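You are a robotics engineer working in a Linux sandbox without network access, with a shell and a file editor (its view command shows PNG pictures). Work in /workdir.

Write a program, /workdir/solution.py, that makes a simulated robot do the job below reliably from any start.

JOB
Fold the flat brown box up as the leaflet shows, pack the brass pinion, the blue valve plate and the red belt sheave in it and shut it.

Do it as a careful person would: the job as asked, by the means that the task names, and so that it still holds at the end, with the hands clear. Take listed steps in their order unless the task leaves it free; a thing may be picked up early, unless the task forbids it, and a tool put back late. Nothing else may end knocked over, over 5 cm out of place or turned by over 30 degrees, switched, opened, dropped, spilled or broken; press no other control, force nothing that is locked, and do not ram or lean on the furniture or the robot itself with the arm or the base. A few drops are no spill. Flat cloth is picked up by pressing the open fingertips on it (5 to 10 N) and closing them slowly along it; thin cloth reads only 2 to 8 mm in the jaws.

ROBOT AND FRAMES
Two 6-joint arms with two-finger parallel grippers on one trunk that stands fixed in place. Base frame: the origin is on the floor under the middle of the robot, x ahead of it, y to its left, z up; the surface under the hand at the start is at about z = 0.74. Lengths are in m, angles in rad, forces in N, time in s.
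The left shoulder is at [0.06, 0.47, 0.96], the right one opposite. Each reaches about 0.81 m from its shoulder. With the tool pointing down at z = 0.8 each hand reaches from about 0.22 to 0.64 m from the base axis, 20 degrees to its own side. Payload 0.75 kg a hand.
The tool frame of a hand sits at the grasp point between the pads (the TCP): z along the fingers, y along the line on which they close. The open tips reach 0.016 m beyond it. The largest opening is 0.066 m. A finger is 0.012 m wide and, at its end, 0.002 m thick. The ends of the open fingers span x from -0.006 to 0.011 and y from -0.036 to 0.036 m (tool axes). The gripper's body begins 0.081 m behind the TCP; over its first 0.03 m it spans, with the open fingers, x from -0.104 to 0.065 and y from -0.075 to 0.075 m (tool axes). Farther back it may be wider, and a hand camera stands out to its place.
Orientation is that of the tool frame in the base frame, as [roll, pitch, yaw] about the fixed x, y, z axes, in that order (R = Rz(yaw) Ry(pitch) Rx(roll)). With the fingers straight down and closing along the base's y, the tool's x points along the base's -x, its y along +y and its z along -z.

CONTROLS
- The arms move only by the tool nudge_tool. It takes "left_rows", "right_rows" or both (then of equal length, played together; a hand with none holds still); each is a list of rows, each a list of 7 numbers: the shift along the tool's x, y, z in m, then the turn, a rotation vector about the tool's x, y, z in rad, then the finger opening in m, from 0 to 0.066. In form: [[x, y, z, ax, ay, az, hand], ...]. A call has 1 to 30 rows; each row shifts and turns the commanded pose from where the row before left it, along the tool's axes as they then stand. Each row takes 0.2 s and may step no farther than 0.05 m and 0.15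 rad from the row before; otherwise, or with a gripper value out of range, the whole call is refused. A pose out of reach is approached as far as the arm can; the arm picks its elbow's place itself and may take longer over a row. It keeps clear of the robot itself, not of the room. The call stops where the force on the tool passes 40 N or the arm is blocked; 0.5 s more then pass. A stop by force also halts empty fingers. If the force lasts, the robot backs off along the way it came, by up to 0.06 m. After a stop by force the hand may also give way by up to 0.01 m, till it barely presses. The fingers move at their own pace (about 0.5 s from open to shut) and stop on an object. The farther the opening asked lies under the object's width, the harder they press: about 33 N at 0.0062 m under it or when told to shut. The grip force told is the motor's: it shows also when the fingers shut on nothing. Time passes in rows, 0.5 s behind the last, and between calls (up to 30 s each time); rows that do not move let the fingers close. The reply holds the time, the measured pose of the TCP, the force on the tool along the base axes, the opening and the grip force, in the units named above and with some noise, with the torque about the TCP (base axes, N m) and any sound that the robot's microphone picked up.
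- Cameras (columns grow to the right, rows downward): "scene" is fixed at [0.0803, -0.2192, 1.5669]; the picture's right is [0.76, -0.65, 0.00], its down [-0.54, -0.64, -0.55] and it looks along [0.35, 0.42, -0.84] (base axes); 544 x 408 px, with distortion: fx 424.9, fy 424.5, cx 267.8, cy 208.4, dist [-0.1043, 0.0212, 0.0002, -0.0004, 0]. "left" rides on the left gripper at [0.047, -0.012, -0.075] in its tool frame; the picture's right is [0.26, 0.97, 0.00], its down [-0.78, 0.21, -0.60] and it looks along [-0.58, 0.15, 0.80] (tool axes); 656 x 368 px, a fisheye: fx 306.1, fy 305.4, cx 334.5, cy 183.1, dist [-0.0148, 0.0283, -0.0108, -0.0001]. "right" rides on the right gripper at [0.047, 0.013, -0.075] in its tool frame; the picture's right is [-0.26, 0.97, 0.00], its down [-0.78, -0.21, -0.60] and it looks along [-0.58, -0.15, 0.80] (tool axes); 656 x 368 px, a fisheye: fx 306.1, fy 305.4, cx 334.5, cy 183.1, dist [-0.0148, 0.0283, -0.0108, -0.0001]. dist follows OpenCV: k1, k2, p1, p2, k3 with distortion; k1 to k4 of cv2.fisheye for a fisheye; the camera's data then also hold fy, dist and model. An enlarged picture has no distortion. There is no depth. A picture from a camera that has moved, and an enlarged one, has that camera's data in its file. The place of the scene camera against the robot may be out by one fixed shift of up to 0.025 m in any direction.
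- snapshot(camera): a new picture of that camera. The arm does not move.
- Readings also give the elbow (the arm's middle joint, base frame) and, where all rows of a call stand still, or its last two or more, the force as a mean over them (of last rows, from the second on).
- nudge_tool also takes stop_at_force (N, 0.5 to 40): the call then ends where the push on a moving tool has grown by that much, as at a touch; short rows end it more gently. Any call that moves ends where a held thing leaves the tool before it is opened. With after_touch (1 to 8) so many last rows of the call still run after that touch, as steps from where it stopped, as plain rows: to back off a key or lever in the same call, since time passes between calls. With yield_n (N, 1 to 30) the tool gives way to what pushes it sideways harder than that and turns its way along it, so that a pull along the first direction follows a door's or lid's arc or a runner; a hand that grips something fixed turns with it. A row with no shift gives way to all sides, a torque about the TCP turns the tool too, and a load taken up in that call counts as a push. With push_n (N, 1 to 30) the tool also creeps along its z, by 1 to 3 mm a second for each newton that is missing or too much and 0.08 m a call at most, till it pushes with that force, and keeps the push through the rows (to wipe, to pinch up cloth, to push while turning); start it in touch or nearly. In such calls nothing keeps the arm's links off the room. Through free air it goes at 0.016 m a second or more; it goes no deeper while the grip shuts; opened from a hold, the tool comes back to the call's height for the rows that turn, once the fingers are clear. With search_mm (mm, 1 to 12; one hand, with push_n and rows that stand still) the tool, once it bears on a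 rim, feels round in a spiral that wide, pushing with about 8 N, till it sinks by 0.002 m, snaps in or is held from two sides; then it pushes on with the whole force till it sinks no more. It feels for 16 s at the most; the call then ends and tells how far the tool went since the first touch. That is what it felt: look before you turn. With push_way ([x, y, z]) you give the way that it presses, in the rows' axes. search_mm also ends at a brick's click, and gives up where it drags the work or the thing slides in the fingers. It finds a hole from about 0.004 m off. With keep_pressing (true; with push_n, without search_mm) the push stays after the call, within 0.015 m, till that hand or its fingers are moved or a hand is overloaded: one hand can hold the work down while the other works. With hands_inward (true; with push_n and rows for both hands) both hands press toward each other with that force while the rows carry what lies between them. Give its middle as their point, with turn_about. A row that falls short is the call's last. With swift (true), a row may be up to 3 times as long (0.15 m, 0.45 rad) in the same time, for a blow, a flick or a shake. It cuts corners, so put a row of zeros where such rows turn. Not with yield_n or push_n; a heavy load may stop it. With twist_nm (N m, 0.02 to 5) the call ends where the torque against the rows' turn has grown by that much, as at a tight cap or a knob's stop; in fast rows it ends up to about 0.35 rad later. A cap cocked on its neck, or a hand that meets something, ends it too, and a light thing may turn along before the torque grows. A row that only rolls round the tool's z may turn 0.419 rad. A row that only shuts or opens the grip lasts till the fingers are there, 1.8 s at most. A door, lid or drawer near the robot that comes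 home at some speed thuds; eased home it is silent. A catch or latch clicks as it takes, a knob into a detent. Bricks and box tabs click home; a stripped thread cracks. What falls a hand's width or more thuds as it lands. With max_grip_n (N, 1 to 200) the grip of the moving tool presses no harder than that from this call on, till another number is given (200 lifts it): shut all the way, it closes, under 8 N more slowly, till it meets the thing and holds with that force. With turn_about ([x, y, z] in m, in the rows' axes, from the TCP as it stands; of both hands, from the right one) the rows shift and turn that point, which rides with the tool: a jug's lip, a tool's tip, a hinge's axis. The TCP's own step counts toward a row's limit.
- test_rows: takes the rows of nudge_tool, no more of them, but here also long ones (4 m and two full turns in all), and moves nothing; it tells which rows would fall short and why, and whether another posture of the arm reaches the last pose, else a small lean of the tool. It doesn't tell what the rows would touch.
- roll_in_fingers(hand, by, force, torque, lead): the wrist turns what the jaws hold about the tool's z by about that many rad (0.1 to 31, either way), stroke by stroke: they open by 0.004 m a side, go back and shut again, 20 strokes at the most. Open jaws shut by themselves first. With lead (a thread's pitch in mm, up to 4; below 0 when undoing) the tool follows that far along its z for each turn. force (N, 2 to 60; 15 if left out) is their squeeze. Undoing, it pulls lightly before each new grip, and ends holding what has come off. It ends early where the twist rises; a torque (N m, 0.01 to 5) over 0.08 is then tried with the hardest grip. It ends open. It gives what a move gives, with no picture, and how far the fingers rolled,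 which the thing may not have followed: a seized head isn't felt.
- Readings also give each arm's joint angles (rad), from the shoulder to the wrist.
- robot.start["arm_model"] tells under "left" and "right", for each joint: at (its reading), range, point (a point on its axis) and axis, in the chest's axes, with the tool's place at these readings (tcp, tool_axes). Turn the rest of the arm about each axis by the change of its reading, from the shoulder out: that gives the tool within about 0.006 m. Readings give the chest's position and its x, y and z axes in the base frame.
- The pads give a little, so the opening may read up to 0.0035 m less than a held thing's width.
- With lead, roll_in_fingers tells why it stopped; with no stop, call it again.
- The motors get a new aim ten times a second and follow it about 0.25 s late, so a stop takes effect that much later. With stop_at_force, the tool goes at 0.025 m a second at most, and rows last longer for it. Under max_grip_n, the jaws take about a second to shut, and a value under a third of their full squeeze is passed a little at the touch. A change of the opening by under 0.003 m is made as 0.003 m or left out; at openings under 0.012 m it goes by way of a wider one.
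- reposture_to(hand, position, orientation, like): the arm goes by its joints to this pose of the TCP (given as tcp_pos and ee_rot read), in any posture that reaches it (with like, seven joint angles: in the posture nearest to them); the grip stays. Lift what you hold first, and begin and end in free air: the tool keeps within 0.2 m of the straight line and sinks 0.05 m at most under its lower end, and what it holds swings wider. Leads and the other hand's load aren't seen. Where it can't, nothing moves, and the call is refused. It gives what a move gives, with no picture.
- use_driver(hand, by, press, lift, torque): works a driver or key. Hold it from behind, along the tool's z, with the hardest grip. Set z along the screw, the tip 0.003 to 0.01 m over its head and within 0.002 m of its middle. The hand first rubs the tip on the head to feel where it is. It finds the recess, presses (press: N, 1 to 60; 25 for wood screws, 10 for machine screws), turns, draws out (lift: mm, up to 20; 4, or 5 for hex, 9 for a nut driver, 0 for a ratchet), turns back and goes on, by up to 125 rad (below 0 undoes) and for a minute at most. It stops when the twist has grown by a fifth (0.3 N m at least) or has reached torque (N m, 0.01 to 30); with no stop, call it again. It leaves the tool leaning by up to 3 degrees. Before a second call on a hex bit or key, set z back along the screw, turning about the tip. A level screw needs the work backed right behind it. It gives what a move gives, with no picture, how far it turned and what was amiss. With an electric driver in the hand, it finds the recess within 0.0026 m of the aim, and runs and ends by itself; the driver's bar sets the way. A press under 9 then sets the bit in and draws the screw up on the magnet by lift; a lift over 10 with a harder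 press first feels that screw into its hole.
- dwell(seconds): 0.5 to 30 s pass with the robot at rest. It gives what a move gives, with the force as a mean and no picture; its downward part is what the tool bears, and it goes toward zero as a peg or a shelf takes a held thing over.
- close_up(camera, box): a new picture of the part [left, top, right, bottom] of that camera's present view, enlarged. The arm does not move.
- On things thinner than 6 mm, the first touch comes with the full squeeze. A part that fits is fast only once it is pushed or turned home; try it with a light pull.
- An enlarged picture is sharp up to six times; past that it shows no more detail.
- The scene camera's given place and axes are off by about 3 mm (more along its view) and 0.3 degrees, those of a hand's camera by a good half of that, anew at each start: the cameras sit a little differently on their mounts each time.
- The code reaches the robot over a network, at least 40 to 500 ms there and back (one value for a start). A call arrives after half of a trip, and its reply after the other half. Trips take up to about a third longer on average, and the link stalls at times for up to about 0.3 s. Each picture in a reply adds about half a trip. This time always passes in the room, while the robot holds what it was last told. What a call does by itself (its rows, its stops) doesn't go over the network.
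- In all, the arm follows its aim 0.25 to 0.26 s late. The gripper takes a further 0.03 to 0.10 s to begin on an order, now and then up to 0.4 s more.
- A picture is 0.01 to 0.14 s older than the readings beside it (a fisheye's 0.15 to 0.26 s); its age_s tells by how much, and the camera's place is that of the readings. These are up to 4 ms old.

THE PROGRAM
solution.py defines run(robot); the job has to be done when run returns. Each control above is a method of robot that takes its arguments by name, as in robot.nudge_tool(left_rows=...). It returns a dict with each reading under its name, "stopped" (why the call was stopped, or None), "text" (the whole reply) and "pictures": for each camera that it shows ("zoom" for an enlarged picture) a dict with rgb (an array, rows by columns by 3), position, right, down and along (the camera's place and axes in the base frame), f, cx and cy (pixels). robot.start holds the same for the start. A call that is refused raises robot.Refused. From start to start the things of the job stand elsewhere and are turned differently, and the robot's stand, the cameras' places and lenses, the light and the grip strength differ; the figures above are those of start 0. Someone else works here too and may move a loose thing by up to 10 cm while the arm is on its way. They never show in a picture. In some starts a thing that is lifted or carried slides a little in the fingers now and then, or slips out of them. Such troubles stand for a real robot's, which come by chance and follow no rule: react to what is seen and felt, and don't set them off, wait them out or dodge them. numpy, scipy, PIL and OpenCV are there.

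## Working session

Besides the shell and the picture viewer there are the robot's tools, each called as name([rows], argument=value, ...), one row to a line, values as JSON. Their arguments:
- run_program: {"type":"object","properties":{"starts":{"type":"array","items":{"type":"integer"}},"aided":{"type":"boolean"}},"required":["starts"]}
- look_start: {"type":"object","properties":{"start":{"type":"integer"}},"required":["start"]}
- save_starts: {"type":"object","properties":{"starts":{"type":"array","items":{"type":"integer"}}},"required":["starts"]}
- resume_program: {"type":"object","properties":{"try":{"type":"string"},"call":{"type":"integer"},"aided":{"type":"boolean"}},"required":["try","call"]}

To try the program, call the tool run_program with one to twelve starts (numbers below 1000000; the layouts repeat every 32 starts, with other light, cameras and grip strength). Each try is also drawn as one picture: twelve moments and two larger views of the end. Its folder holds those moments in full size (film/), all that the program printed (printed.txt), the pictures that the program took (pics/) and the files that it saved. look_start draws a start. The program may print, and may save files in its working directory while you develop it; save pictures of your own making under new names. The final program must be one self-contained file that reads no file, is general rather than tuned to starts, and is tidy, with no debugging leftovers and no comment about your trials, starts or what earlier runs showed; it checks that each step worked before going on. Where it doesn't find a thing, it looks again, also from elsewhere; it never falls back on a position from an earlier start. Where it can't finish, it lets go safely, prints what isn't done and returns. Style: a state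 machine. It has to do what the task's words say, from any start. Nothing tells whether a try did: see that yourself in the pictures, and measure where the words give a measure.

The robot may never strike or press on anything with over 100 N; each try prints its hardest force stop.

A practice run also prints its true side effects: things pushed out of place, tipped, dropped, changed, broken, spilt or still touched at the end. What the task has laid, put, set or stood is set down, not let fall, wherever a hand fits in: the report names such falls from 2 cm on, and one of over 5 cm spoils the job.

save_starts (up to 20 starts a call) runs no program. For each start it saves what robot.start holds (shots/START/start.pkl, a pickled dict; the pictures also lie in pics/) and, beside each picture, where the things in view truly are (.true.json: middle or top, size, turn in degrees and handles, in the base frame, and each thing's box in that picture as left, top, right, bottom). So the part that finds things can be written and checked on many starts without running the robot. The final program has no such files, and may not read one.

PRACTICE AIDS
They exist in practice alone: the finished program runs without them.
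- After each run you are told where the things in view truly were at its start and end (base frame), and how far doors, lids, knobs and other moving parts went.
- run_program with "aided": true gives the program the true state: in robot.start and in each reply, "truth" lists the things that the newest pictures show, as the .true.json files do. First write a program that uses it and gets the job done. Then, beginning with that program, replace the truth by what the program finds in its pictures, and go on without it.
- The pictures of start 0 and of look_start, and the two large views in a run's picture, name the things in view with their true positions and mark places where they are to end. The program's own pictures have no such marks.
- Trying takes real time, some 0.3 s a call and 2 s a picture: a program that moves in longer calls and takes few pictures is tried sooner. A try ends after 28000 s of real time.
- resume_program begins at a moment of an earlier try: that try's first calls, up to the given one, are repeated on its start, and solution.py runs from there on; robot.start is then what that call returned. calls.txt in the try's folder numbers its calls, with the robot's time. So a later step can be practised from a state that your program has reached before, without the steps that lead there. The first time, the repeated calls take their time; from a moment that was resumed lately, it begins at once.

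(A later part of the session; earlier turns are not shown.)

```bash
cd /workdir; cat dev/harness.py dev/dbg.py dev/dry.py dev/geo.py dev/load.py dev/mk dev/out; tail -60 solution.py
```

```text
class Counted:
    def __init__(s, robot, n=0): s._r=robot; s.start=robot.start; s.Refused=robot.Refused; s.n=n
    def __getattr__(s, k):
        f=getattr(s._r,k)
        def g(**kw):
            s.n+=1; return f(**kw)
        return g
def save(job,name):
    r=job.robot; job.robot=job.arms.robot=None; rep=job.arms.reply; job.arms.reply={k:v for k,v in rep.items() if k!='pictures'}
    def flat(o): return {k:v for k,v in o.__dict__.items() if k not in ('robot','arms','left','right','both','tracker','box','scene')}
    pickle.dump(dict(n=r.n,scene={k:v for k,v in job.scene.picture.items() if k!='rgb'},job=flat(job),arms=flat(job.arms),left=flat(job.left),right=flat(job.right),tracker=flat(job.tracker),box=flat(job.box)) | {'left':{**flat(job.left),'done':tuple(job.left.done)},'right':{**flat(job.right),'done':tuple(job.right.done)}},open(f'state_{r.n}_{name}.pkl','wb'))
    job.robot=job.arms.robot=r; print(f'## call {r.n} {name}', tline(job.arms.reply))
def begin(robot,state=None):
    C=Counted(robot)
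    if state:
        import base64; S=pickle.loads(base64.b64decode(state)); C.n=S['n']
        C.start={**S['arms']['reply'],'pictures':{'scene':{**S['scene'],'rgb':np.zeros((408,544,3),np.uint8)} if 'scene' in S else C.snapshot(camera='scene')['pictures']['scene']}}
    job=Job(C)
    if state:
        for k,o in dict(job=job,arms=job.arms,left=job.left,right=job.right,tracker=job.tracker,box=job.box).items(): o.__dict__.update(S[k])
        for a in job.arms.both: a.done=Step(*a.done)
    return job
def rep(job,tag,*arms):
    print(tag,tdiff(job.arms.reply),*[f"| {a.name[0]} {np.round(job.box.local(a.pose[0]),1)} e{np.round(job.box.axes.T@(a.pose[0]-a.target[0])*1000,1)} F{np.round(job.box.axes.T@a.force).astype(int)} g{a.opening*1000:.1f}/{job.arms.reply[a.name+'_finger_force']:.0f}" for a in arms], job.arms.heard)
def zoom(job,name,size=0.13,at=(0,0,20)):
    v=job.scene
    c=job.box.at(*at); p=v.project(c); r=size*v.picture['f']/np.linalg.norm(c-v.eye)
    b=[int(max(0,p[0]-r*4/3)),int(max(0,p[1]-r)),int(min(543,p[0]+r*4/3)),int(min(407,p[1]+r))]
    im=job.robot.close_up(camera='scene',box=b)['pictures']['zoom']['rgb']; cv2.imwrite(f'z_{job.robot.n:03d}_{name}.png',np.asarray(im)[...,::-1])
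def fin(p,ax,g=OPEN,s=1): return p+s*ax[:,1]*g/2
def est(job):
    b=job.box; return f"est {np.round(b.origin[:2],4)} y{np.degrees(b.yaw):.1f} "+' '.join(f"{SHORT[c]}={a:.0f}({job.tracker.doubt(c):.0f})" for c,a in b.angle.items() if abs(a)>=0.5)
def peek(job,*arms):
    for a in arms:
        v=job.view(a); n=job.tracker.update(v); draw(job.tracker,v,f'd_{job.robot.n:03d}_{a.name}.png'); print('look',a.name,n,est(job))
def err(job):
    r=job.last_truth; B=truth(r).get('flat brown box'); b=job.box
    s=f"t={r['clock']:.0f} "
    if B: s+=f"d{np.round((b.origin[:2]-B['centre'][:2])*1000).astype(int)} dy{np.degrees(b.yaw)-B['yaw']:.1f} @{B['centre'][:2]}{B['yaw']:.0f}"+(f" TILT{B['tilt']}" if B['tilt'] else '')
    else: s+=f"est@{np.round(b.origin[:2],3)}{np.degrees(b.yaw):.0f}"
    T=job.true_angle
    for c,a in b.angle.items():
        t=T.get(c,0)
        if abs(a)>=1 or abs(t)>=1:
            x=f" {SHORT[c]}={t:.0f}/{a:.0f}"+(f"({job.tracker.doubt(c):.0f})" if job.tracker.doubt(c)>2.5 else '')
            if job.said.get(c)!=x: s+=x
            job.said[c]=x
    return s
_look=Hands.look; _update=Tracker.update
def look(self,*a,**k):
    self.views=[]
    def upd(tr,view,*a,**k): self.views.append(view); return _update(tr,view,*a,**k)
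    Tracker.update=upd; n=_look(self,*a,**k); Tracker.update=_update
    ims=[draw(self.tracker,v) for v in self.views]; ims=[cv2.resize(i,(int(i.shape[1]*500/i.shape[0]),500),interpolation=cv2.INTER_AREA) for i in ims]
    cv2.imwrite(f'd_{self.robot.n:03d}.jpg',np.hstack(ims)[...,::-1]); del self.views
    self.last_truth=self.robot.seen; self.true_angle=self.robot.angles; self.__dict__.setdefault('said',{})
    print(f'look {self.robot.n}',n,err(self)); del self.last_truth; return n
Hands.look=look
def _getattr(s,k):
    f=getattr(s._r,k)
    def g(**kw):
        s.n+=1; r=f(**kw); s.angles.update(true_angles(r))
        if 'flat brown box' in truth(r): s.seen['truth']=r['truth']
        if 'clock' in r: s.seen['clock']=r['clock']
        if k=='nudge_tool':
            odd=[l[:200] for l in r['text'].splitlines() if l.strip() and not re.match(r'(left|right)_|clock|chest|truth',l) and re.sub(r'[-0-9.]+','',l)[:40] not in _odd]
            if odd: print('   TEXT',s.n,odd,[x for x in r if not re.match('left_|right_|chest|clock|text|truth|pictures|stopped',x)])
            _odd.update(re.sub(r'[-0-9.]+','',l)[:40] for l in odd if not re.search('click|thud|sound|hear|crack',l))
        return r
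    return g
Counted.__getattr__=_getattr; Counted.angles={}; Counted.seen={}
def seed(job):
    B=truth(job.robot.start)['flat brown box']; job.tracker.box=Box(*B['centre'][:2],np.radians(B['yaw'])); job.tracker.loosen(12,2)
def seed(job):
    job.tracker.box=job.tracker.search(View(job.robot.start['pictures']['scene'],'scene'))[0]; job.tracker.loosen(30,4)
def probe(self,tag):
    if PROBE and (PROBE is True or tag in PROBE): self.arms.play(); rep(self,tag,*([a for a in self.arms.both if a.done.force[2]>-17] or self.arms.both))
Hands.probe=probe; PROBE=False
def scanned(self,c,a,s):
    if SCAN: print('   scan',SHORT[c],'best',a[s.argmax()],(s-s.max()).astype(int)[::2].tolist())
Hands.scanned=scanned; SCAN=True
def felt(job,arm,off=np.zeros(3)):
    tip,ax,J=arm.chain(arm.q); F=arm.force; M=np.array(job.arms.reply[arm.name+'_torque'])
    tau=J.T@np.r_[F,M+np.cross(-ax@TIP,F)]
    Jc=J[:3]+np.cross(J[3:].T,off).T; sg=np.array([0.35,3.4,1.7,0.12,0.13,0.125])
    A=Jc.T/sg[:,None]; f=np.linalg.lstsq(A,tau/sg,rcond=None)[0]
    return f"felt{np.round(job.box.axes.T@f,1)} res{np.round((tau-Jc.T@f)/sg,1)} way{np.round(arm.way).astype(int)} dq{np.round((arm.q-arm.done.q)*1000).astype(int)}"
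_told={}
def tdiff(r):
    B=truth(r).get('flat brown box',{}); now={SHORT[c]:round(a) for c,a in true_angles(r).items()}
    if B: now['@']=f"{B['centre'][:2]}{B['yaw']:.0f}"+(f"T{B['tilt']}" if B['tilt'] else '')
    s=' '.join(f'{k}={v}' for k,v in now.items() if _told.get(k,0)!=v); _told.update(now); return f"t={r['clock']:.0f} {s}"

def halted(self,moving,stop): print('   HALT',stop[:40],[(a.name,np.round(a.force).tolist(),round(a.opening*1000,1)) for a in self.both],[a.name for a in moving])
Arms.halted=halted
_odd=set()


import pickle
np.set_printoptions(precision=3, suppress=True, linewidth=200)
TN = {'far side':'right side','near side':'left side','far front ear':'right front ear','near front ear':'left front ear','far back ear':'right back ear','near back ear':'left back ear','far wing':'right lid wing','near wing':'left lid wing','flap':'lid flap'}
SHORT = dict(zip(CREASES,'fS nS fFE nFE fBE nBE FW WT IW BW L fW nW FL'.split()))
def truth(r): return {t['name'].replace('flat brown box ',''):t for t in r.get('truth',[])}
def true_angles(r):
    T=truth(r); return {c:T[TN.get(c,c)]['now'] for c in CREASES if TN.get(c,c) in T}
def tline(r,all=False):
    B=truth(r).get('flat brown box',{})
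    return f"t={r['clock']:.0f} {B.get('centre')} y{B.get('yaw')} t{B.get('tilt')} "+' '.join(f"{SHORT[c]}={a:.0f}" for c,a in true_angles(r).items() if all or abs(a)>=0.5)
def draw(tr,view,name=None):
    im=np.ascontiguousarray(view.picture['rgb']).copy(); im=cv2.resize(im,None,fx=2,fy=2,interpolation=cv2.INTER_CUBIC)
    _,_,px,_,_=tr.outline(view)
    for p in px: cv2.circle(im,tuple(np.int32(np.clip((p*2+0.5)*4,-1e5,1e5))),4,(255,0,0),-1,cv2.LINE_AA,2)
    if name: cv2.imwrite(name,im[...,::-1])
    return im
# offline walk-through with clearance figures
exec(open('/workdir/dev/load.py').read())
import pickle
class Dry(Job):
    verbose=True
    def look(self,*a,**k): self.arms.play(); return [99]*3
def _play(self,**o):
    import inspect
    who=[f.function for f in inspect.stack()[1:4] if f.function not in ('look','<module>')]
    if not any(a.steps for a in self.both): self.heard=''; return
    n=max(len(a.steps) for a in self.both); self.level(); box=self.job.box
    gap=(1e9,0); body={a.name:(1e9,'') for a in self.both}; q3={a.name:9 for a in self.both}; q5=dict(q3); dq=dict.fromkeys(q3,0); xm=dict(q3); xx=dict.fromkeys(q3,0); last=None
    for i,st in enumerate(zip(*[a.steps for a in self.both])):
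        if last is not None and all(np.allclose(s.q,l.q) for s,l in zip(st,last)): continue
        C=[]
        for k,(a,s) in enumerate(zip(self.both,st)):
            c=cloud(*a.place(s.q),s.opening); C.append(np.vstack(c)[::3]); P=c[2][::2]
            g={SHORT.get(k,k):v for k,v in panel_gap(box,P[P[:,2]<TABLE+0.26]).items()} if (P[:,2]<TABLE+0.26).any() else {}; g['table']=(P[:,2].min()-TABLE)*1000
            m=min(g,key=g.get); body[a.name]=min(body[a.name],(g[m],f'{m}@{i}'))
            q3[a.name]=min(q3[a.name],s.q[2]); q5[a.name]=min(q5[a.name],abs(s.q[4])); low=C[-1][C[-1][:,2]<0.875]
            if len(low): xm[a.name]=min(xm[a.name],low[:,0].min()); xx[a.name]=max(xx[a.name],low[:,0].max())
            if last is not None: dq[a.name]=max(dq[a.name],np.abs(s.q-last[k].q).max())
        gap=min(gap,(cKDTree(C[0]).query(C[1])[0].min()*1000,i)); last=st
    print(f"{'/'.join(who[:2]):28s} n={n:3d} gap={gap[0]:.0f}@{gap[1]} "+' | '.join(f"{a.name[0]}: body {body[a.name][0]:.0f} {body[a.name][1]} q3 {q3[a.name]:.2f} q5 {q5[a.name]:.2f} dq {dq[a.name]:.2f} x {xm[a.name]:.2f}..{xx[a.name]:.2f} q456 {np.round(a.steps[-1].q[3:],1)}" for a in self.both))
    for a in self.both: a.done=a.steps[-1]; a.q=a.done.q.copy(); a.opening=a.done.opening; a.steps=[]
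    self.heard=''
Arms.play=_play
def dry(x,y,yaw=0,angles={}):
    job=Dry(Fake(pickle.load(open('/workdir/shots/8/start.pkl','rb')))); job.arms.job=job; job.tracker.box=Box(x,y,np.radians(yaw)).copy(angles); return job
Dry.probe=lambda s,t:None
# offline clearance model of the gripper (tool frame, mm, origin at the TCP)
from scipy.spatial import cKDTree
def _box(x0,x1,y0,y1,z0,z1,s=5):
    g=[np.linspace(a,b,max(2,int(abs(b-a)/s)+1)) for a,b in ((x0,x1),(y0,y1),(z0,z1))]
    P=np.stack(np.meshgrid(*g,indexing='ij'),-1).reshape(-1,3)
    m=np.zeros(len(P),bool)
    for k in range(3): m|=(P[:,k]==g[k][0])|(P[:,k]==g[k][-1])
    return P[m]
def _finger():
    out=[]
    for z in np.r_[np.arange(16,-20,-2.),np.arange(-20,-80,-4.)]:
        d=16-z; hw=min(30,5.5+d*24.5/68); y0=min(d*0.087,6); y1=min(1.5+d*0.424,32)
        for x in np.linspace(2.5-hw,2.5+hw,max(4,int(hw))): out+=[(x,y0,z),(x,y1,z)]
        for y in np.linspace(y0,y1,max(2,int((y1-y0)/3))): out+=[(2.5-hw,y,z),(2.5+hw,y,z)]
    return np.array(out)
FINGER=_finger()
BODY=np.vstack([_box(-32,32,-75,75,-103,-78),_box(38,66,-28,28,-105,-68),_box(-115,-65,-22,22,-125,-80),_box(-70,-30,-12,12,-125,-100),_box(-32,32,-32,32,-200,-103)])
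def cloud(tip,axes,opening):
    g=opening*500
    F=[FINGER+(0,g,0),(FINGER+(0,g,0))*(1,-1,1)]
    return [tip+(P/1000-TIP)@axes.T for P in (F[0],F[1],BODY)]
def panel_gap(box,P,names=None):
    out={}
    for name in names or NAMES:
        axes,shift=box.frame(name); q=(P-shift)@axes*1000
        poly=np.array(PANELS[name][3],float); a=poly; b=np.roll(poly,-1,0); e=b-a
        t=np.clip(((q[:,None,:2]-a)*e).sum(2)/(e*e).sum(1),0,1); d=np.linalg.norm(q[:,None,:2]-a-t[...,None]*e,axis=2).min(1)
        c=((a[:,1]>q[:,1:2])!=(b[:,1]>q[:,1:2]))&(q[:,0:1]<e[:,0]*(q[:,1:2]-a[:,1])/(e[:,1]+1e-12)+a[:,0]); d[c.sum(1)%2==1]=0
        out[name]=np.where(d>0,np.hypot(d,np.maximum(abs(q[:,2])-1.5,0)),abs(q[:,2])-1.5).min()
    return out
def clear(box,tip,axes,opening,lim=12):
    s=[]
    for tag,P in zip(('f+','f-','body'),cloud(tip,axes,opening)):
        g={SHORT.get(k,k):v for k,v in panel_gap(box,P).items()}; g['table']=(P[:,2].min()-TABLE)*1000
        s+=[f'{tag}:{k}={v:.0f}' for k,v in g.items() if v<lim]
    return ' '.join(s)
def apart(a,b):
    return cKDTree(np.vstack(cloud(*a))).query(np.vstack(cloud(*b)))[0].min()*1000
import glob,sys,json
sys.path.insert(0,'/workdir/dev')
for f in sorted(glob.glob('/workdir/dev/[1-8]*.py'))+['/workdir/dev/dbg.py']: exec(compile(open(f).read(),f,'exec'))
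from PIL import Image
from mont import mont
class Fake:
    def __init__(s,start): s.start=start
exec(open('/workdir/dev/geo.py').read())
#!/bin/bash
# dev/mk [state.pkl] < experiment
cd /workdir; (cat dev/[1-8]*.py dev/dbg.py dev/harness.py; if [ -n "$1" ]; then echo "STATE='$(base64 -w0 $1)'"; else echo STATE=None; fi; cat -) > solution.py; python3 -m py_compile solution.py
#!/bin/bash
cat $(ls -d /workdir/runs/* | tail -1)/printed.txt | grep -v '^  File\|^    \|^Traceback' | cut -c1-${1:-260}
    cv2.imwrite(f'd_{self.robot.n:03d}.jpg',np.hstack(ims)[...,::-1]); del self.views
    self.last_truth=self.robot.seen; self.true_angle=self.robot.angles; self.__dict__.setdefault('said',{})
    print(f'look {self.robot.n}',n,err(self)); del self.last_truth; return n
Hands.look=look
def _getattr(s,k):
    f=getattr(s._r,k)
    def g(**kw):
        s.n+=1; r=f(**kw); s.angles.update(true_angles(r))
        if 'flat brown box' in truth(r): s.seen['truth']=r['truth']
        if 'clock' in r: s.seen['clock']=r['clock']
        if k=='nudge_tool':
            odd=[l[:200] for l in r['text'].splitlines() if l.strip() and not re.match(r'(left|right)_|clock|chest|truth',l) and re.sub(r'[-0-9.]+','',l)[:40] not in _odd]
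            if odd: print('   TEXT',s.n,odd,[x for x in r if not re.match('left_|right_|chest|clock|text|truth|pictures|stopped',x)])
            _odd.update(re.sub(r'[-0-9.]+','',l)[:40] for l in odd if not re.search('click|thud|sound|hear|crack',l))
        return r
    return g
Counted.__getattr__=_getattr; Counted.angles={}; Counted.seen={}
def seed(job):
    B=truth(job.robot.start)['flat brown box']; job.tracker.box=Box(*B['centre'][:2],np.radians(B['yaw'])); job.tracker.loosen(12,2)
def seed(job):
    job.tracker.box=job.tracker.search(View(job.robot.start['pictures']['scene'],'scene'))[0]; job.tracker.loosen(30,4)
def probe(self,tag):
    if PROBE and (PROBE is True or tag in PROBE): self.arms.play(); rep(self,tag,*([a for a in self.arms.both if a.done.force[2]>-17] or self.arms.both))
Hands.probe=probe; PROBE=False
def scanned(self,c,a,s):
    if SCAN: print('   scan',SHORT[c],'best',a[s.argmax()],(s-s.max()).astype(int)[::2].tolist())
Hands.scanned=scanned; SCAN=True
def felt(job,arm,off=np.zeros(3)):
    tip,ax,J=arm.chain(arm.q); F=arm.force; M=np.array(job.arms.reply[arm.name+'_torque'])
    tau=J.T@np.r_[F,M+np.cross(-ax@TIP,F)]
    Jc=J[:3]+np.cross(J[3:].T,off).T; sg=np.array([0.35,3.4,1.7,0.12,0.13,0.125])
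    A=Jc.T/sg[:,None]; f=np.linalg.lstsq(A,tau/sg,rcond=None)[0]
    return f"felt{np.round(job.box.axes.T@f,1)} res{np.round((tau-Jc.T@f)/sg,1)} way{np.round(arm.way).astype(int)} dq{np.round((arm.q-arm.done.q)*1000).astype(int)}"
_told={}
def tdiff(r):
    B=truth(r).get('flat brown box',{}); now={SHORT[c]:round(a) for c,a in true_angles(r).items()}
    if B: now['@']=f"{B['centre'][:2]}{B['yaw']:.0f}"+(f"T{B['tilt']}" if B['tilt'] else '')
< truncated lines 235-240 >
...HL6UIoE9UO5uPhYe3wRfcMA+Ijc/93xOAr7U+0DvhhQxvn2+02fHQjC+b4tm/Y5/Uj6K3v61YoNlvlxk3sHRoWA+z2Zu8PowhD628m2iEm1ovqe1KO5/lFk+ErEU9kt5lj6rdxdeqHd0vhcPkQ8VyHw+PvFmTjFEOD6X1TCST+YRPTc18SWjQwo9cJmF1Lo3yDww9HaFyrbJvGlCsc2N4eY8za2fAKoQlj5BF/LM3tuDvsrqwDnw34s+Fwd+gBSrZz5YUBVZxnVkPhW/plg0epI+Iids+PupTj6KxYEoSam9PgJ5qv/xr3K+SwXTSaERVT4gC1ThutFwPhKkJCugjme+W3+TBYC0dD5RzW8QIxJSPrHvXmnx7UY+T5QF0llalL6WNMoelHuOvma2Zae8LZM+Rs+QOjtCYT5treNUh/ppPsznZlKPxpW+4l0M5Nr5Ub690UxZ+i/CPsbm4Ve153m+VNWjQkzxVL6F0XlBkJRzPtzmJ3ULlGq+N6D0jc8oWj714mu4cVU/Pnp6F/n39kY+EXiFLlWoqr6z+n+W8ru0Pp9KmZTVtbW+LuvxtkQtKz7vPy2bjodWvrrFCUphl0K+lTbdFDDILj5dBXlTuNI9PsK5tWSOMxm+psp1W7cbWr7lY7RZMhZiPsrVrncUOWI+f8lru8Wtgz4YGLUYFeOKPpi3Tji0IBA+aSdFMZvJR74hYVONDU4DPmwafcpNVoc+S8412T6Obb4LS86EA6ZkvlxIraBNPjQ+CqjyUj+eoz6Ms7Z01g2HPt9BzVUmGKE+pRZyo+m+gj6FwLzzP1p8PoH4MiEmEXW+sxv7m8TGG72MONGN9QwTvRcKlYs13um8NRXbb0mvzLyYAiOGOQ2ZvCs53BdteJE+w0iijsNsWr4rxpF37xBwPpMYfY/XM2e+lXCN4dLNVr4YilJEE4iGPip4b4nH9WA+YhGZ47Hkdz6gmWOWeEBmvv3RJgYdXzC+Khc5BTUkUj6bAO2F2iNovgC42uQ2Sj0+WoXE05ikRz7Lcjo0ZuxFPq3YB2NT4zE+BANUNRpNuD5/Ev5l+q+xvk1tB2zhczo+/yQ1EHPrkr56d8Y6y1CIvqOATxAgv2K+bbvhV7Xneb5fk7RF0/+pPiEQ1sTSGWc+hkWN5wmwj76wOMNGwu6PPmHg42wqHnQ+MD29lCHyY747Goe7bhdavpZvCYVF3nm+QRIdT86vfz6sNM6Bh217vvc50eDUqlc+f8eX99lueb7SghZ9j9J2vg2GD83U6z2+NB64kFDcPr4lRzUrd7ExPqIXrVLomFM+mFx48bAEXb7Ws0djXulaPkT8VatyNlw+gbF/dlV3aD4lKphPTfHrvfHSVA76LQ++EaqoRltpGD5hgWbscXQ0Po9cwQegtD4+xguNB624Sb5E5FTqRWlyvgTbSQ+L9Gk+fImKLItIfz4bTb4W+WiMPgWvA3UF44m+ny8z10TroT4CP1Q7FcJQvpYU4CIHBwO9HPj0SILM/7yoHLZGtkCmPJ/RzwtqX8C8vijFhbJ8sbxwnR1WtQdkPmIgCw7lhF++JoC+oDKPYz4AngWQImY4Pqcq3stUdy2+s2NZBOwxYD6Lcu6lKF0xPiVs8bVniFI+93xwuAzoFb7daRstqttLvk8mJWc01C6+CPnGGK5u8j2rNn5blKslPgngtJCQFDE+Zz8zCFASPj6u+IgZ1AFkPuCshu3t420+6GYbxIotdr7NAkZ2nSlLvvFVJBjJlT4+gjgK/VrKl75AJMmYAx42vjW2o0JM8VS+QCLWxNIZZz69IN+8IbVzPmUvM/lN1GK+idzq5MBjXj6U52O9C8tKvkYbmleHj5S+FE/VfRJWlD4CyIyjRsFdvqZWgosDxVQ+1Fq8zIrxU763+/7zb3soPgdvmV19BTO+TkubV3MtA7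4fGv7hyoU5vgDGHyjwFzU+zdSz8IMpC74kh0PsdKZEvqh+aotnvy++fJZaIzwbQD7RDj75JeZivuAFtkJa/3++bibIAza45j2OmtQKRcFCvsSNzoqunDg+fh2d/UDe+73pkdGd8VdRvthGW6GqzlG+No6N4L6eZ76+R3j9CZeIvsnobMXu5io++oGfZEI/Ub6LM/g7R+tZPoi5iJyDn4A+PwrpsYUNS75+1jOn1WccvWj3oQZEvxa93Hh1Gs6o67yU8SUMEk7BPM/0QVBP+uO8kjrl3sAGdL5oJHSevzl3Pt8/4knaLHu+iUlvJIUqGz6wmR+soCkfPoq+v6f/NXC+Ft+zXhLRR76LBwN0CjJyvpdDddVc7F0+rIZmS2pcWT60xHR3Z6pGvkmujTX00kw+m4NWjWybHL4Z/x3yy29Cvsw8ofuUtE2+GZR4D2Ejdr4CaJleXXaQvrcPBM/QtI8+GwuXnYzCTj5GEIbua5eAPoa8DeCkAnG+/GwIMZHiRj4gwHlBkJRzPj9PjecJsI++2y0z+U3UYr5L9v765ICHPgLgzxuR/YO+wtdPUNt/bD44Kjg9A1tSPi79l/pVIEQ+8aQhgN0ecT7SCXu86hlxvs9uPrXFU3I+ka1XdnqIJD5YdXl9kkdLPkDESatwACE+hdzHy4z8K76XTKFxSJwovpCfjoW0pwa+XOBAPqTiTz5t6D4xaREWPmzAnP+BCVA+YjCXjDA8Yj4at/uV33FzPh6pbtiOtOo93VIdo+9hPD6+5IYKm+8yvrDLST6C+Us+pBd+YLwTNz72Jvj/Rm87vinMWrL95e09q0uhJ7o2ej7/qozloVZWvu/xuJZg0W6+/U1+vYREYT71L5zfoQCJvhKoT/oAcz0+JyEJkfbgAz16ggOIa5z8PCQt8Rh/jeI8w77vBS+quLzXGiTD6uq7PF+jzQI2kGc+rAkIwGheZ751ykCdqsdlPnbRUU+ntDg+0n580/MaQT7f/enHe6hMPqBkbbSqbDo+L2zJKIqCaD4KuQr1PMpgvjopT7qQSla+Kbs1XwzLQT4jeFQytgtYvkg7SWu02DK+Ocns0WmKRT4wDf1dxPJKPs2lZ63GzVs+MIzkCe8NWj5EiyQFaTJHPlL8kZ2bR1Q+CAkWiPNAgL6rTmKa0DhSvtpEHjU3BEG+T+YndQuUar5+R8NGwu6PPvTg6uTAY14+9OHPG5H9g751rcVxVjeMPqVW5Xcbu14+UODqDiDOGb53+6MZaI8yvrI/9P+AEGS+Wmt+x/pkZD50tgt8GF1mvjfGzGwOvhi+G9VQdGbNUb5PdTAgj0EcvjVsFmXlTyA+D+ZQadOWJL7BBF32KpEUPpuL5YHaXCc+h8HCGPXIS741VeToJX5Zvl5mWMIDWVW+dnnlOYFYZL4XbRoxBTjqPa9qdHh1ow++Mbvryr7uND4n0YhAoL5FPtjph4Iye3y+5dYvtQuzYD6rQxqE78F0visHKUG+aVq+1AQXo+nXaj5i7+6itIiHPqEH1Wrepm++i6CJyZzuhz5daWv3wqtpvl4JsKTC7CO9UkVWrON2H72Baf9Z4xr2vErdP4BUJYa8yfkA7qsT7LwruSB7j+hDvkk7nfI4ums+BAr21pewar5mZn119CtFvpKJU4wnIkg+L2HeV5F4QT4P7Y41OB8vvnRwSKgf+Vi+SFMO9bveBj4Q85YpfWZQPkNGuTD3Yyw+lhmpD/6dRr6ECHpQljBCvgQwaiPkNFm+QDmUnGkuWL5neHHzJ+tSvq6il3R2SB++AeeQboo/gT4DSQZa356Gvmefsr8GwWW+rIAk2xGMeT6tmbTYc+kjPvPB9I3PKFo+j9/jbCoedD4C52O9C8tKvjfaT1Dbf2w+RlPldxu7Xj7eBl+g5cugPmlALWtpqVc+YK6XUNFDNz4WrYNeJmRRPgVvlwn7/1W+jSrxKCK3Uz7IG9cQFPcGvrMIY8Q18jg+cnwnD6uxPz7WbXsRZj0wPgjKmAfbpAg+v1ESuJBkMT5bm73+fRtoviO0dHnyfVK+d3CGyLt1cj585VE1KDZtvsPeQ8pHWl++UgqeAPJpBj4uU7o0TJ9bPgs9dM6IDkS+i69MXxjgbL7jBZcydk5fvu/fHrEU8Gg+G/gJyX1Lfz70CKthkwdBvksjybytzXC+dDMU5cEAgr60oKVZYgBEvimcsurfvpC+iZA4rb0KRD6LWWPfD80kPcSCreYurx89xbmEbIeW8zykMX1MNLi1PMSG4y+qcsA8XPWVhPZ3dL4lHYJRZRdTvjlXC6izYmE+f+wp2aMbLj7BY37Qb7RMvqV5WsghEWG+LknggyG/Qr7zpEvE7x5AvjerSA9NLia+thaLcucFDr7gkBMIfownPp+jfPa9vCS+pe57TpZ6Qj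6rOJBmWSstvkEtNBUQczC+3hAi/myzNj4qxoFruayCvoXnvg0j6oU+wqsZjX0mcT7BjUibKXqAPh+8FXPyAdY+CeMlk/cyQj4D9Ga4cVU/PtRYvZQh8mO+YxyaV4ePlL5HEjg9A1tSPhGU4w4gzhm+L1Ita2mpVz58JOituTPNPsXJaWP/79C+AuUoEslNVj4kyuenXcdHvkyNquYOdEM+3iyjllIdJr4VPu1EsghgPosvTPIuAGE+dvCCExcmLj6d9M1lKKQpvlIhAD6QgkA+YoF7mfYyY76/VXYc5zV3vhCc+Q49nnC+ytjnSJZpZr5vqYlWk7ljvkRKEb+Qfgo+nsrS1U2tVT4eIBmmojhCvjKpM7FVYWW+QS4QWSgNYb7Jx7NetWFgPm2bvbI7+2Y+qa9Y2QXLYr5bdENFYtp4vqAphMQhB4m+CO4vOL2gdz66iE0uHLKbvtohnAYoIEk+1rU0dSQpIT0ofD1ua7UZPR5pY6n5xPA8y7MZDKvGvTwpuAdvZDejPK2qMjYcg3C+2kSCZe07Lb59OoUEoGhRPlCkSWvQojK+3+viZi14Rb4S4mGyK+hXvhB4ofs5kD6+w2c4RdB8Rr6dg0BefCUwPgNOgy/n5A8+9hTc1sKGGr676tnfBsgRPsGcnfN7RzU+BtRyKQnvJb6vPLVCfJorvoYW91r0slI+HIAGSebPgL4DNRjQbqqEPs3DWBU9DWI+J7Kr1Jujcz6WNFrmzvfdvt2DL2JQyj0+CjEb+ff2Rj7b64a7bhdavhpR1X0SVpQ+akKY+lUgRD6scqYZaI8yvsrwllDRQzc+NMppY//v0L5y8H09m5LYPubiH8V+6lU+EjE94irgTr7++cEPfupLPt2id0cUdyC+Fk5BIk4VWj65NlqeeQdbPgFwjabUVDE+uattloefOb5AW5grDnA8Pt5HAtp01FG+YRiUrofdcr6CSjQkvXtvvg7U+wD5r8G+/546xJTakD5pFCC5XncMPimE7DlO8TE+pam8EzQHO75WHyMEvP7OPj4ItgtJi3M+HBeTM8Cchb4jdD1Hi0J1vkvH/zU4fJM+Fasy1A7xjb7PvopagbOvvjlFaruaDnO+DBqTGpNudj48kdzU6ZBovoGBtb2Iv9C8EmeFXlUH8ryvWKZ9O7L8PIyqPWFZLfS8/yM6XCDF4Txy0vgiCKjJPoV4SlKdk4C+XL8jCbsagz4K0T+u0ZJpvktoksDIhXG+LvtddOEAor52pNtQilTMvvXCwzKCzqi+KErIipInX77zraW/oeBhPmAad7JhbjW+S5fGhMWYSL5lqu8MQE1ivuOiXa5rWHq+n7PHN0UAd74mDDGeXazNPldtgCd8NJG+AJQ+xwpalD7Aq06cqUtRPqIC6nheLmc+bT1q6C0lhb6W7iUFt8GGvsidhS5VqKq+OHYKhUXeeb4bKo2jRsFdvtsFIoDdHnE+ifr0/4AQZL7NvYNeJmRRPnONKRLJTVY+CvEfxX7qVT7aJ/xIRqfSPkLXDd197LA+u07yi36Wsb4AaftmoTRWPvsC2cloT8e+kL+zzepwxL6VgKrK5AgIPv5NF6Q8ZR2+bxiA7qrQIL7xoN7zbDZQPlwJECUNZFs+IDT+24KGWz7I0EWbcUakvuheRFzdPMA+5gty6W1i5z0qEqIMdSpPvhAMjZox+Uq+GC4ZQuhLvT5yLK8FrqJIPvjUdWtTy2K+V+9b6P1NsL4/MQ054mpnPiDSNXcnzXE+brnpdTVglD6XYjnILQ+HPvhz49MeWo6+/JDWsgrPcT6Nkz6BwlE5vdAk+evrkzG9s5dxer7nyryFxxqNNVIGvSbui3elBOi8Mt7Jl85wvj7tQUn/Ll2TvkF/W3/gKZY+FM5WX7A+DL4ip86ilcdBvrFnH1fB4Ho+FCtzHYKZtb5XIVM5mgq1PtSpSvOf5ni+YlBkn/jrUT4Hue/dhhFsPj+VOc1Ci2G+psGXmK0IZT6HYiLx7Flbvr6GklYcR1S+7ZQL8Jz+vj5cW2CApQCUPmuomSG/iJW+rWbQXywAcL5UQKAOf2Vovtf2nX//C4E+u3HM/cbpkj6k83+W8ru0Pvt9HE/Or38+7tuBiwPFVD5f0Hq86hlxvvIZfsf6ZGQ+TWKXCfv/Vb5WHuSnXcdHvhhCQeIq4E6+2PAN3X3ssD5BxZogJpq7Pu4/177Rj7q+TZVBTO0Agj7yzAQWaki1vt7NkdvvubO+UTKKg4SW+T3Mz1CFKqcSvnqgVlbGRhs+j4597tQWL76Kj+elPi5LvlYmYV+ctla+nkkMuPjSpT6D34XyPyHBvklSn7ZIVwq+23gMsJr7Tr4AGUVHkMU5Pucr4nM2hr6+T4z8pC5+VD6PkKHcCBNYPt5efjGG5nE+Y0mIfihXZr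7ewUSBEDJ0vmJ2saJozJK+cdbcjEfYb75ACNM80BqDPhhcQDT2Mzk+KKnkoKlmIb1YVGwhprwTvV63x8SH/gO9rCPOWwheyLzVSfiRgZyyvIzG/YoH+L++bDpReQ64kD6xegnz5dKWvijebt2LBki+44WHvK3kUT4ALmr1xiF/vvmC08qm2bY+E+0asSQZtr5N9b96Uv5zPsDhpUzXoFO+O1aie3Epb74bQerEDWdkPoVhIu2gwGi+SGWey989Wz4BaOYRlsBUPtmG2I4SfcC+AVRYZC9Qkb4FmohKQjuUPigjZu1nGmA+TQUwhc8+aj5kgNaVx5uFvlPeSgl4/JO+mUOZlNW1tb6JkM2Bh217vjb9u8yK8VO+bzI+tcVTcj6cXgt8GF1mvu9A8Sgit1M+Lwun5g50Qz7XxcUPfupLPgps8ot+lrG+UUHXvtGPur7TXomDpYG8PuWuCatr41Y+tk/L2pAHtj7G+4u43+i0PopmHzzp58s9oJYR8mLvIz5ex7fAVgQWvtOLD7462za+K73Gbp8cUT5b5Q/2JThUPixAosdVhVA+hMd8NrYPT76ok7SQLRvQva82JVQebFy+HGwB6IeHSb429hBqoKIyPp5T6wYZpTm+INyKe4AwbL4hHVWicCe1vnH9lQkNGmq+5QuVvwtfWz6XhEFPqh5/PkF19tl/mog+cK3feMWzgb66WUq8PqF3Psyix649a0C9oYo85NmnN72JqsLefQ/ovCOsFK6zwAe9Pb6J9TwX9rwQ+ZWZ3iwVPhKNa462rW6+zfxN3CyrMD5ewnMXOQ1DvjvNMlZmREU+0sNo8o6gN77wSkVyu2BBPn8A8kqFzjC+cygyI6MGWL7LZKLkRG4Mvph9KU+y+je+6JXr1Ro0ND4g/4OpAds7vqE0Ys6UYSO+AFBnkDGdFL77CF2kbZJivvmLMV2cQWs+V8+qETs4YL48vtW7WiJhvkPezjtwKhI+hcy3Wyl1Yb6dfoz16r85vlo577ZELSs+TELR4NSqVz6N3/7zb3soPuCnV3Z6iCQ+eNzMbA6+GL7+YNYQFPcGvisUopZSHSa+QjV5RxR3IL63ZPtmoTRWPh2JQUztAII+pAIKq2vjVj6v/RmVpjiRPt0shEA01l2+FhbWrEJIWj71pMYcSuDoPYtbVW/0Dh0+ZJTcASRX9T0tyKIcPSBIvv8qBr6Qwhw+aBUagmZvJr7DUYZ2Elh+PvrccYdtSbe+mQk0mGmz7r2Ea9wN6Uw3vm2CD9zZE1E+ZZZrcMIa074BDPL99yx4vliBc49WXYU+IRHNYssdLz4lnpFPwFefvgQdlizkPm4+CacGRBxlkz680LOVifaGPmwH90454pS+ymz82Njicj7Ub5pVBKDnvPwVvbRxSsE8jaBBEzzgCb14F9AChtYAPU0yPRIzNu288+/fOp4V0r6ZPQldUTV8PtEsDNxm0IG+zBk6O1k2TD7wNjAv+45lPhi6sEwJsIY+qxBFqSvYvz5mmf+GNOFnPoJaOnkao2s+755Ef55FVb4ZNc7jrKNRvm+GXwAOVmQ+WyINRIrrNT451giF1S1pPrarq59RQGY+pi7zy98o0b4mOnk6/gyTvsnluLaWpJM+qNcgXi9vaz5qC3PvCmdAvoA3u3EWN5o+4efLnxW2wL57ayebjodWvmGblvfZbnm+CyCXXX0FM77rh3Z9kkdLPujWT3RmzVG+QONhxDXyOD4HhuxEsghgPqShQSJOFVo+iBnZyWhPx76ywgQWaki1vtdCy9qQB7Y+KFqEQDTWXb7kZ+u48G/NPqqzyXqUK8k+vbw0He/oFT4aaFzlYcMyvl6lL2ZRCAM+VZ+WQFlhPj46rdRYu0VVvpwPWpBJYV2+nqEk/W8zhD413FYEXhG2vh0neOPYE/C9QenMq4WsRj73GgUHnFRgvuP3BH4JPdK+DdOdummASj6oBUXCxMuBvhuHAP3Rnpy+9LvEr7JXjj4c4d3zxppxPhtYPOKaZpY+m7SOpybEer7gZHiLZLR+PoF1lyxWkma+I613jj3hMT2RraZ2fUcrPaGOHvIVFBI9VewpbM4+CL0vnBc5/egEPdH0rNT0D9G+hxsYBuT2bT7uDFzoexl9vvmy5OMvR2Y+o8RS72OpYT5nt9xNq3KLPgZNa0HIjb4+GTQLYZ0pYj78HOUXUrpgPq2hFtNbplm+L8MA8l81V76OgRuFo0lfPuXrOy/0d1q+SnbeHfupaz42nG7ZcW9oPqdMl2BrjtC+PiM23mX9kb5E3bqd6YuQPhJnG5/to1s+e/iDZ2ypSr4SB5XblJGWPmUsqECk77++Zp7/SWGXQr7QaBV9j9J2vkwLiVdzLQO+JyE/q3AAIT4w+iIgj0EcvkryJQ+rsT8+vHBL8i4AYT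6ZtlqeeQdbPorSs83qcMS+LcSR2++5s76R74u43+i0Prvb1axCSFo+CLPJepQryT7unLAR1r7KPk3YFOU4Z+y9jne97GYFKL5LACgLTvALPhFtl/P8PgQ+/KPC81x2Wb6zGyUNWeI6vqU9LjPSjFI+KuQUu9jDWj6V7dIBUVLWPSJt3SIsGSg+YDY3PNztMj7qZ766imZbPvU/NGhH+Vs+kk102cZYVL56dG4kUW9xPijts8mnhEo+jcioC1oCfT4n9W+vkUuKPvjF2hkCRJS+/tYaYkfJsj7uuM/1OTprvtk5g49P3M68LfFvq4zwwTx6C0t0tPzTvLVen2kxt4I8NhSUoR/7wDw2vfXDwMb0PblbSfznAzS+rRzkH0I/TD5PD2XiSutBvmbeiOhWdz2+RrCO2ntnPz5dMP7+w8zjveqFZziLRy6+3jGfal7tIb6g71mBe2MVvj4ZG9hM1ig+0U7fuO1cJb6+leeV2NvwPbzd0trz1xy+lgDLieEO+71aiFyu3sxFvmtg1CeFbmW+/PgjQmCvaD4GPa1G6hEwPvY1gXHxPzW+7BBNcLLYUb7aaCE8powKPs5r3RQwyC4+9fUPzdTrPb5hGv7hyoU5vpKax8uM/Cu+j3MWZeVPID7rgnsRZj0wPn+8ghMXJi4+YquNptRUMT4UdKbK5AgIPjEUjoOElvk9l/BAPOnnyz2ZpsUcSuDoPTRcNR3v6BU+zJYQ5Thn7L2m7FPF9ZVyPmrcqdmSeh0+lfaq66Su+b1jnTtT5lROPi8kXDu+GnG+yWh3sjtLW76yn4hx7PVfPneQ4S6yulK+BeRnLkLXHz7EYf+ZQR81vnfhmbVWVTS+VFHAMQdQYz6KY4w6W1povnxRsqOOIkO+LE8tleXRd744sA0/JqpevjdMEOCxEXS+tNcidE2JfL7mzVYpIRaiPkfSoTACX7G+AP+6sQnNWr43yMqV0erTvDxDa6HinOS8K9Z9iGP/xDyF6nufC++bvIdbF/n59ba8Z1FchAm/Uz4VpZEGFVtPvqnedxScOEw+GK9yPjJWIL78N9AutSYgPqnDHag4gUs+abNRRkPADD6UkAgeU/U+vmS7psF76hY+OC3NykiHKr4kwAbSSacxvo5uccE5hys+jFB6fXSt573F4VWmUqQFPrwaXPmW6hw+YSAJ3aOLTb44AcbbetJYvh7uM++gA1s+rvYEzSIDK76N5Dc4XYwzPnicqV+aE0i+fFQ0iRn/Er60NXlTuNI9Pv7Rt5BQ3D6+yM4fKPAXNT59iKFxSJwovrTVUGnTliS+Hd+YB9ukCD4oYM5lKKQpvjZvbZaHnzm+RPwUpDxlHb5gSlKFKqcSvsECEfJi7yM+TYZVb/QOHT43RVzlYcMyvgctvexmBSi+7xuq2ZJ6HT7fOaZbU8JxPkDjR6ebYzU+DhKWC5+IdT6RnHx5MQdbvjQtUzkaSmu+ZN0ENkjzOT6OBqVwzjw8Pl5hAz/hrA++FnVUZeikOb6A0HZ3fycyPhWQuooC/SC+gr6T8j3tYz4GVixSzXRHvgTDzRBMokI+m1SXemIUQD7GvehMhjxePiOcGo2grW0+kMHR3k74c76NbfevvuOEPrrga/iuDGs+iHfrwFMl2Lz5dyjxtL3QvIdkj+MVNck8s1Uiq2/klLyAe4e5wyWkPF5KNeVivRw+18RcsE/PAT5mH2aHMHAbPuICuHzbpQq+L/i0SsUIGb4gJI9xaaAxPls856DxNpO9gQsOeunzFT7rDqcAb1HBvZfdUka39/e9HPzuBat9+j3W6b6EoNsEvretfCj+1vI9CKtaZvLo4D2nibXsESb1PZA5KLu2Ny4+LnDnKwwcQj7xZIlfWh1BvjuOJhG80ys+MPTV/jSzJb743CLB18A1vsiOVh0U2Jm9D/a1ZI4zGb4nPzUrd7ExPv+9s/CDKQu+/W6OhbSnBr5y91z2KpEUPuRREriQZDE+Ax4APpCCQD56YZgrDnA8Pp6cf+6q0CC+3zBXVsZGGz5vCrjAVgQWvpd73AEkV/U9c0gtZlEIAz5B4iULTvALPmiWquukrvm9RN1Hp5tjNT5qgcCBROB1PjbqhjrEFlI+BTUTnlP5az4l0C26INBSPsNV51OV4oS+4BiLhrC9Xz7TS22eds0xvtlOLOuKymg+eVOyQNCPVj4JZFhejUV3vobtleZlqXG+nf/fUaZMej5HOXnS0mqZPqt700rfMHs+0FFSCfF4hD75HlKmu510PufU/wYd1ci+wn4xTWXA1D62WTLd8fpmvifpi+CSqgE9bhDOK0UhCD1MDznKydL7vHKskO4jQMM8GLF9P+7wjzyjRQOC4y1zvv/FyYxS6XA+BotXvs56cr7QYLy7PKNQPsQ4zwXWqgG+fgDqI4Bic7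4iTCBxakgYvidrBF4SXFw+kh3ZIrAhHb6yrGVBvj1RPnea+RHW1ks+VNuIE6YCQb5JreO2s+gTPoAwufK1iCm+TMSfaD12Q75ogpWW61pnPuBuqm6yGn0+A3SOKzQ8gr4sMPbJkUtDviRNE+GAGTO+OjivE8mceT7VQFjl59MgPn46dlu3G1q+4dKsUuiYUz6km0PsdKZEvjAUQT6k4k8+5X7lgdpcJz4xnL3+fRtovpJZe5n2MmO+tJsC2nTUUb6Rg93zbDZQPmfFe+7UFi++qTwNvjrbNr7i3KIcPSBIvkM5l0BZYT4+gs+b8/w+BD56ZjtT5lROPr0QlgufiHU+UOKGOsQWUj6Q6n7CnL28PqFhMyQEKoO+44901HMakT4b5YA4JJtpPildDshpnmQ+fnuxtsTZOT5V8oDy8OiCPlT/aKuBi2G+4gTcipTqjz4GariYFZmCPqdEyPv+fXK+RF4y6zNQjL4sgC6Dw2V9vuZg+LTfKYQ+QbUqMFyAfz6GKsICQSKpPpDwj2pbXZI+mdnBd3Rjmb6/GYuIYIMzPXQvNwG+mi49X8r0ZBM2AT3qJePqXtiwPL/U9VadmMg8D8rryaDiQz7RNn/pfW1EviqWm+StqWA+a8M9nCOVW76Rs0+S2r1aviMklbEnXxO+y9jSPaDJKT7vJD7uVuVgvqJ39KRfNya+vwalwCVO5T1emMIM8xs0PnJNbZSA5TC+oI1Gr+5VPr4VvN78IQc+vqvDM61yejG+GauKtl0Feb6LVQ/MT6R8vr48YbYuDIU+6AEVE/GRYL7iDIDUI/NPPrX49O8eiVa+UhlSMsMpF756dbRZMhZiPvuQePGwBF2+Tr5qi2e/L77rIj8xaREWPsKxwhj1yEu+WKZ0efJ9Ur45WXYc5zV3vj8SlK6H3XK+adkPJQ1kWz769eelPi5LvmLmxm6fHFE+PgYGvpDCHD57VNRYu0VVvndcwvNcdlm+HSVcO74acb4Pknx5MQdbvo40E55T+Ws+u2YzJAQqg7610cQaFUW3PnC/r/6H/pC+SECVltkJRD7ZOQvE2jAhvmFvqk7RvjA+F3BfTQhzgT5K2UrNGyJ1vrsgstk7o5W+8k8dpPmogL7Bd1cShgVuPiKBtziQ8ZA+owp3CmhydD7n2ZGcIL19PlDWjQGnn5w+BcPyDh/Axr5rGMXxsljEPm46HuXkKKM+A+J8HiVjKT1KIBPT6c8hPRQ0PiDichM9HLv5AGDB37wb0zRDAxfPvHkrPlzgaVk+LezoAdMDVb6tPIgw+ycYvsG+KW2Vwv69pt7gWGLTUT4wYRphMt5NvszQB9tGCBQ+hQRFCjFCYr7XwFwVf8RQvhd9/ZlRCyy+vNDN04XG0D0AOrLDyK0+vu4i/FufdU2+oLDS+KjpNj6lp2EiTTQ4Pn0Q4eg+UnK+olMPS1AzYz7t114qPyB0Pi93BEVXJXe+f3U1prZ6Uz6Kd/ws9OSBvldspUIU0By+QdKudxQ5Yj6CgUdjXulaPjegWiM8G0A+xdic/4EJUD6jaOToJX5Zvp5vhsi7dXI+kJP5Dj2ecL69UTQkvXtvvjZ7/duChls+cN9gX5y2Vr6LIBD2JThUPvBkGoJmbya+zxBakElhXb7W9CQNWeI6vqlmd7I7S1u+FT9TORpKa77lzS26INBSPtybdNRzGpE+w7+v/of+kL7oJu8I7QayPpR0lGJ1jANib3iUfZQojAZvcmlnaW6UaAdoCksAhZRoDIeUUpQoSwFLA4WUahkBAACJQxg0lKZaoa3YP7RPZ5388Ko/ZsiTT6G55z+UdJRijARheGVzlGgHaApLAIWUaAyHlFKUKEsBSwNLA4aUamcBAACJQ0han5/CyPnvPyMjyOj38KO/lMEoztyzIL8ZgvHM9/CjPzeG2MbI+e8/15sqrOoq/b6BBiWA+NQgP7Kel5H38Pc+Gexu+///7z+UdJRijAVhbmdsZZR9lChoTWq3AQAAakQBAABDCFDJd3YexlZAlIaUUpRoU2q3AQAAakQBAABDCJpFGwsnj1VAlIaUUpRoT2q3AQAAakQBAABDCK9kMjhX61RAlIaUUpRoVWq3AQAAakQBAABDCFcwSPpp5lRAlIaUUpRoUWq3AQAAakQBAABDCNS0JbNOOlVAlIaUUpRoV2q3AQAAakQBAABDCNaQmoX/MFZAlIaUUpSMCmZyb250IHdhbGyUarcBAABqRAEAAEMIN9IkbbjQyr+UhpRSlGhZarcBAABqRAEAAEMIeMCvD+6zN0CUhpRSlGhbarcBAABqRAEAAEMI8cz8AfnqA0CUhpRSlIwJYmFjayB3YWxslGq3AQAAakQBAABDCFjwOhpHHFa+lIaUUpSMA2xpZJRqtwEAAGpEAQAAQwjlkyf4li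1MvpSGlFKUjAhmYXIgd2luZ5RqtwEAAGpEAQAAQwh7eLE0WeFVvpSGlFKUjAluZWFyIHdpbmeUarcBAABqRAEAAEMIiik1rbaBLb6UhpRSlIwEZmxhcJRqtwEAAGpEAQAAQwgfrdorOZVLPpSGlFKUdXV1Lg=='
PROBE=['rolled','x']
def run(robot):
    j=begin(robot,STATE); arm,holder=j.right,j.left
    def pinch(b,el,gap,push,rows=2,shut=False):
        j.at_front(arm,gap-1.5,b,el,gap,push,rows=rows)
        if shut: arm.steps=[s._replace(opening=0.0) for s in arm.steps]
        j.probe('x')
    pinch(8,88,24,(0,-2),4)
    pinch(8,86,10,(0,0),4,True)
    pinch(8,95,10,(0,-22),5,True)
    arm.line(force=np.zeros(3),rows=2); arm.wait(4,0.03); j.rise(arm); j.probe('x')
    for c,a in (('front wall',90),('wall top',80),('inner wall',100)): j.tracker.expect(c,a,2)
    j.look(); save(j,'in')
    ax=j.tool(0,15,0)
    j.hover(arm,j.box.at(0,-71,50),ax,0.0); j.land(arm,j.box.at(0,-71,47),10); j.probe('x')
    for f in (15,20,25,30): arm.line(force=-f*UP,rows=2); j.probe('x')
    j.rise(arm); j.probe('x'); zoom(j,'home'); save(j,'home')
```

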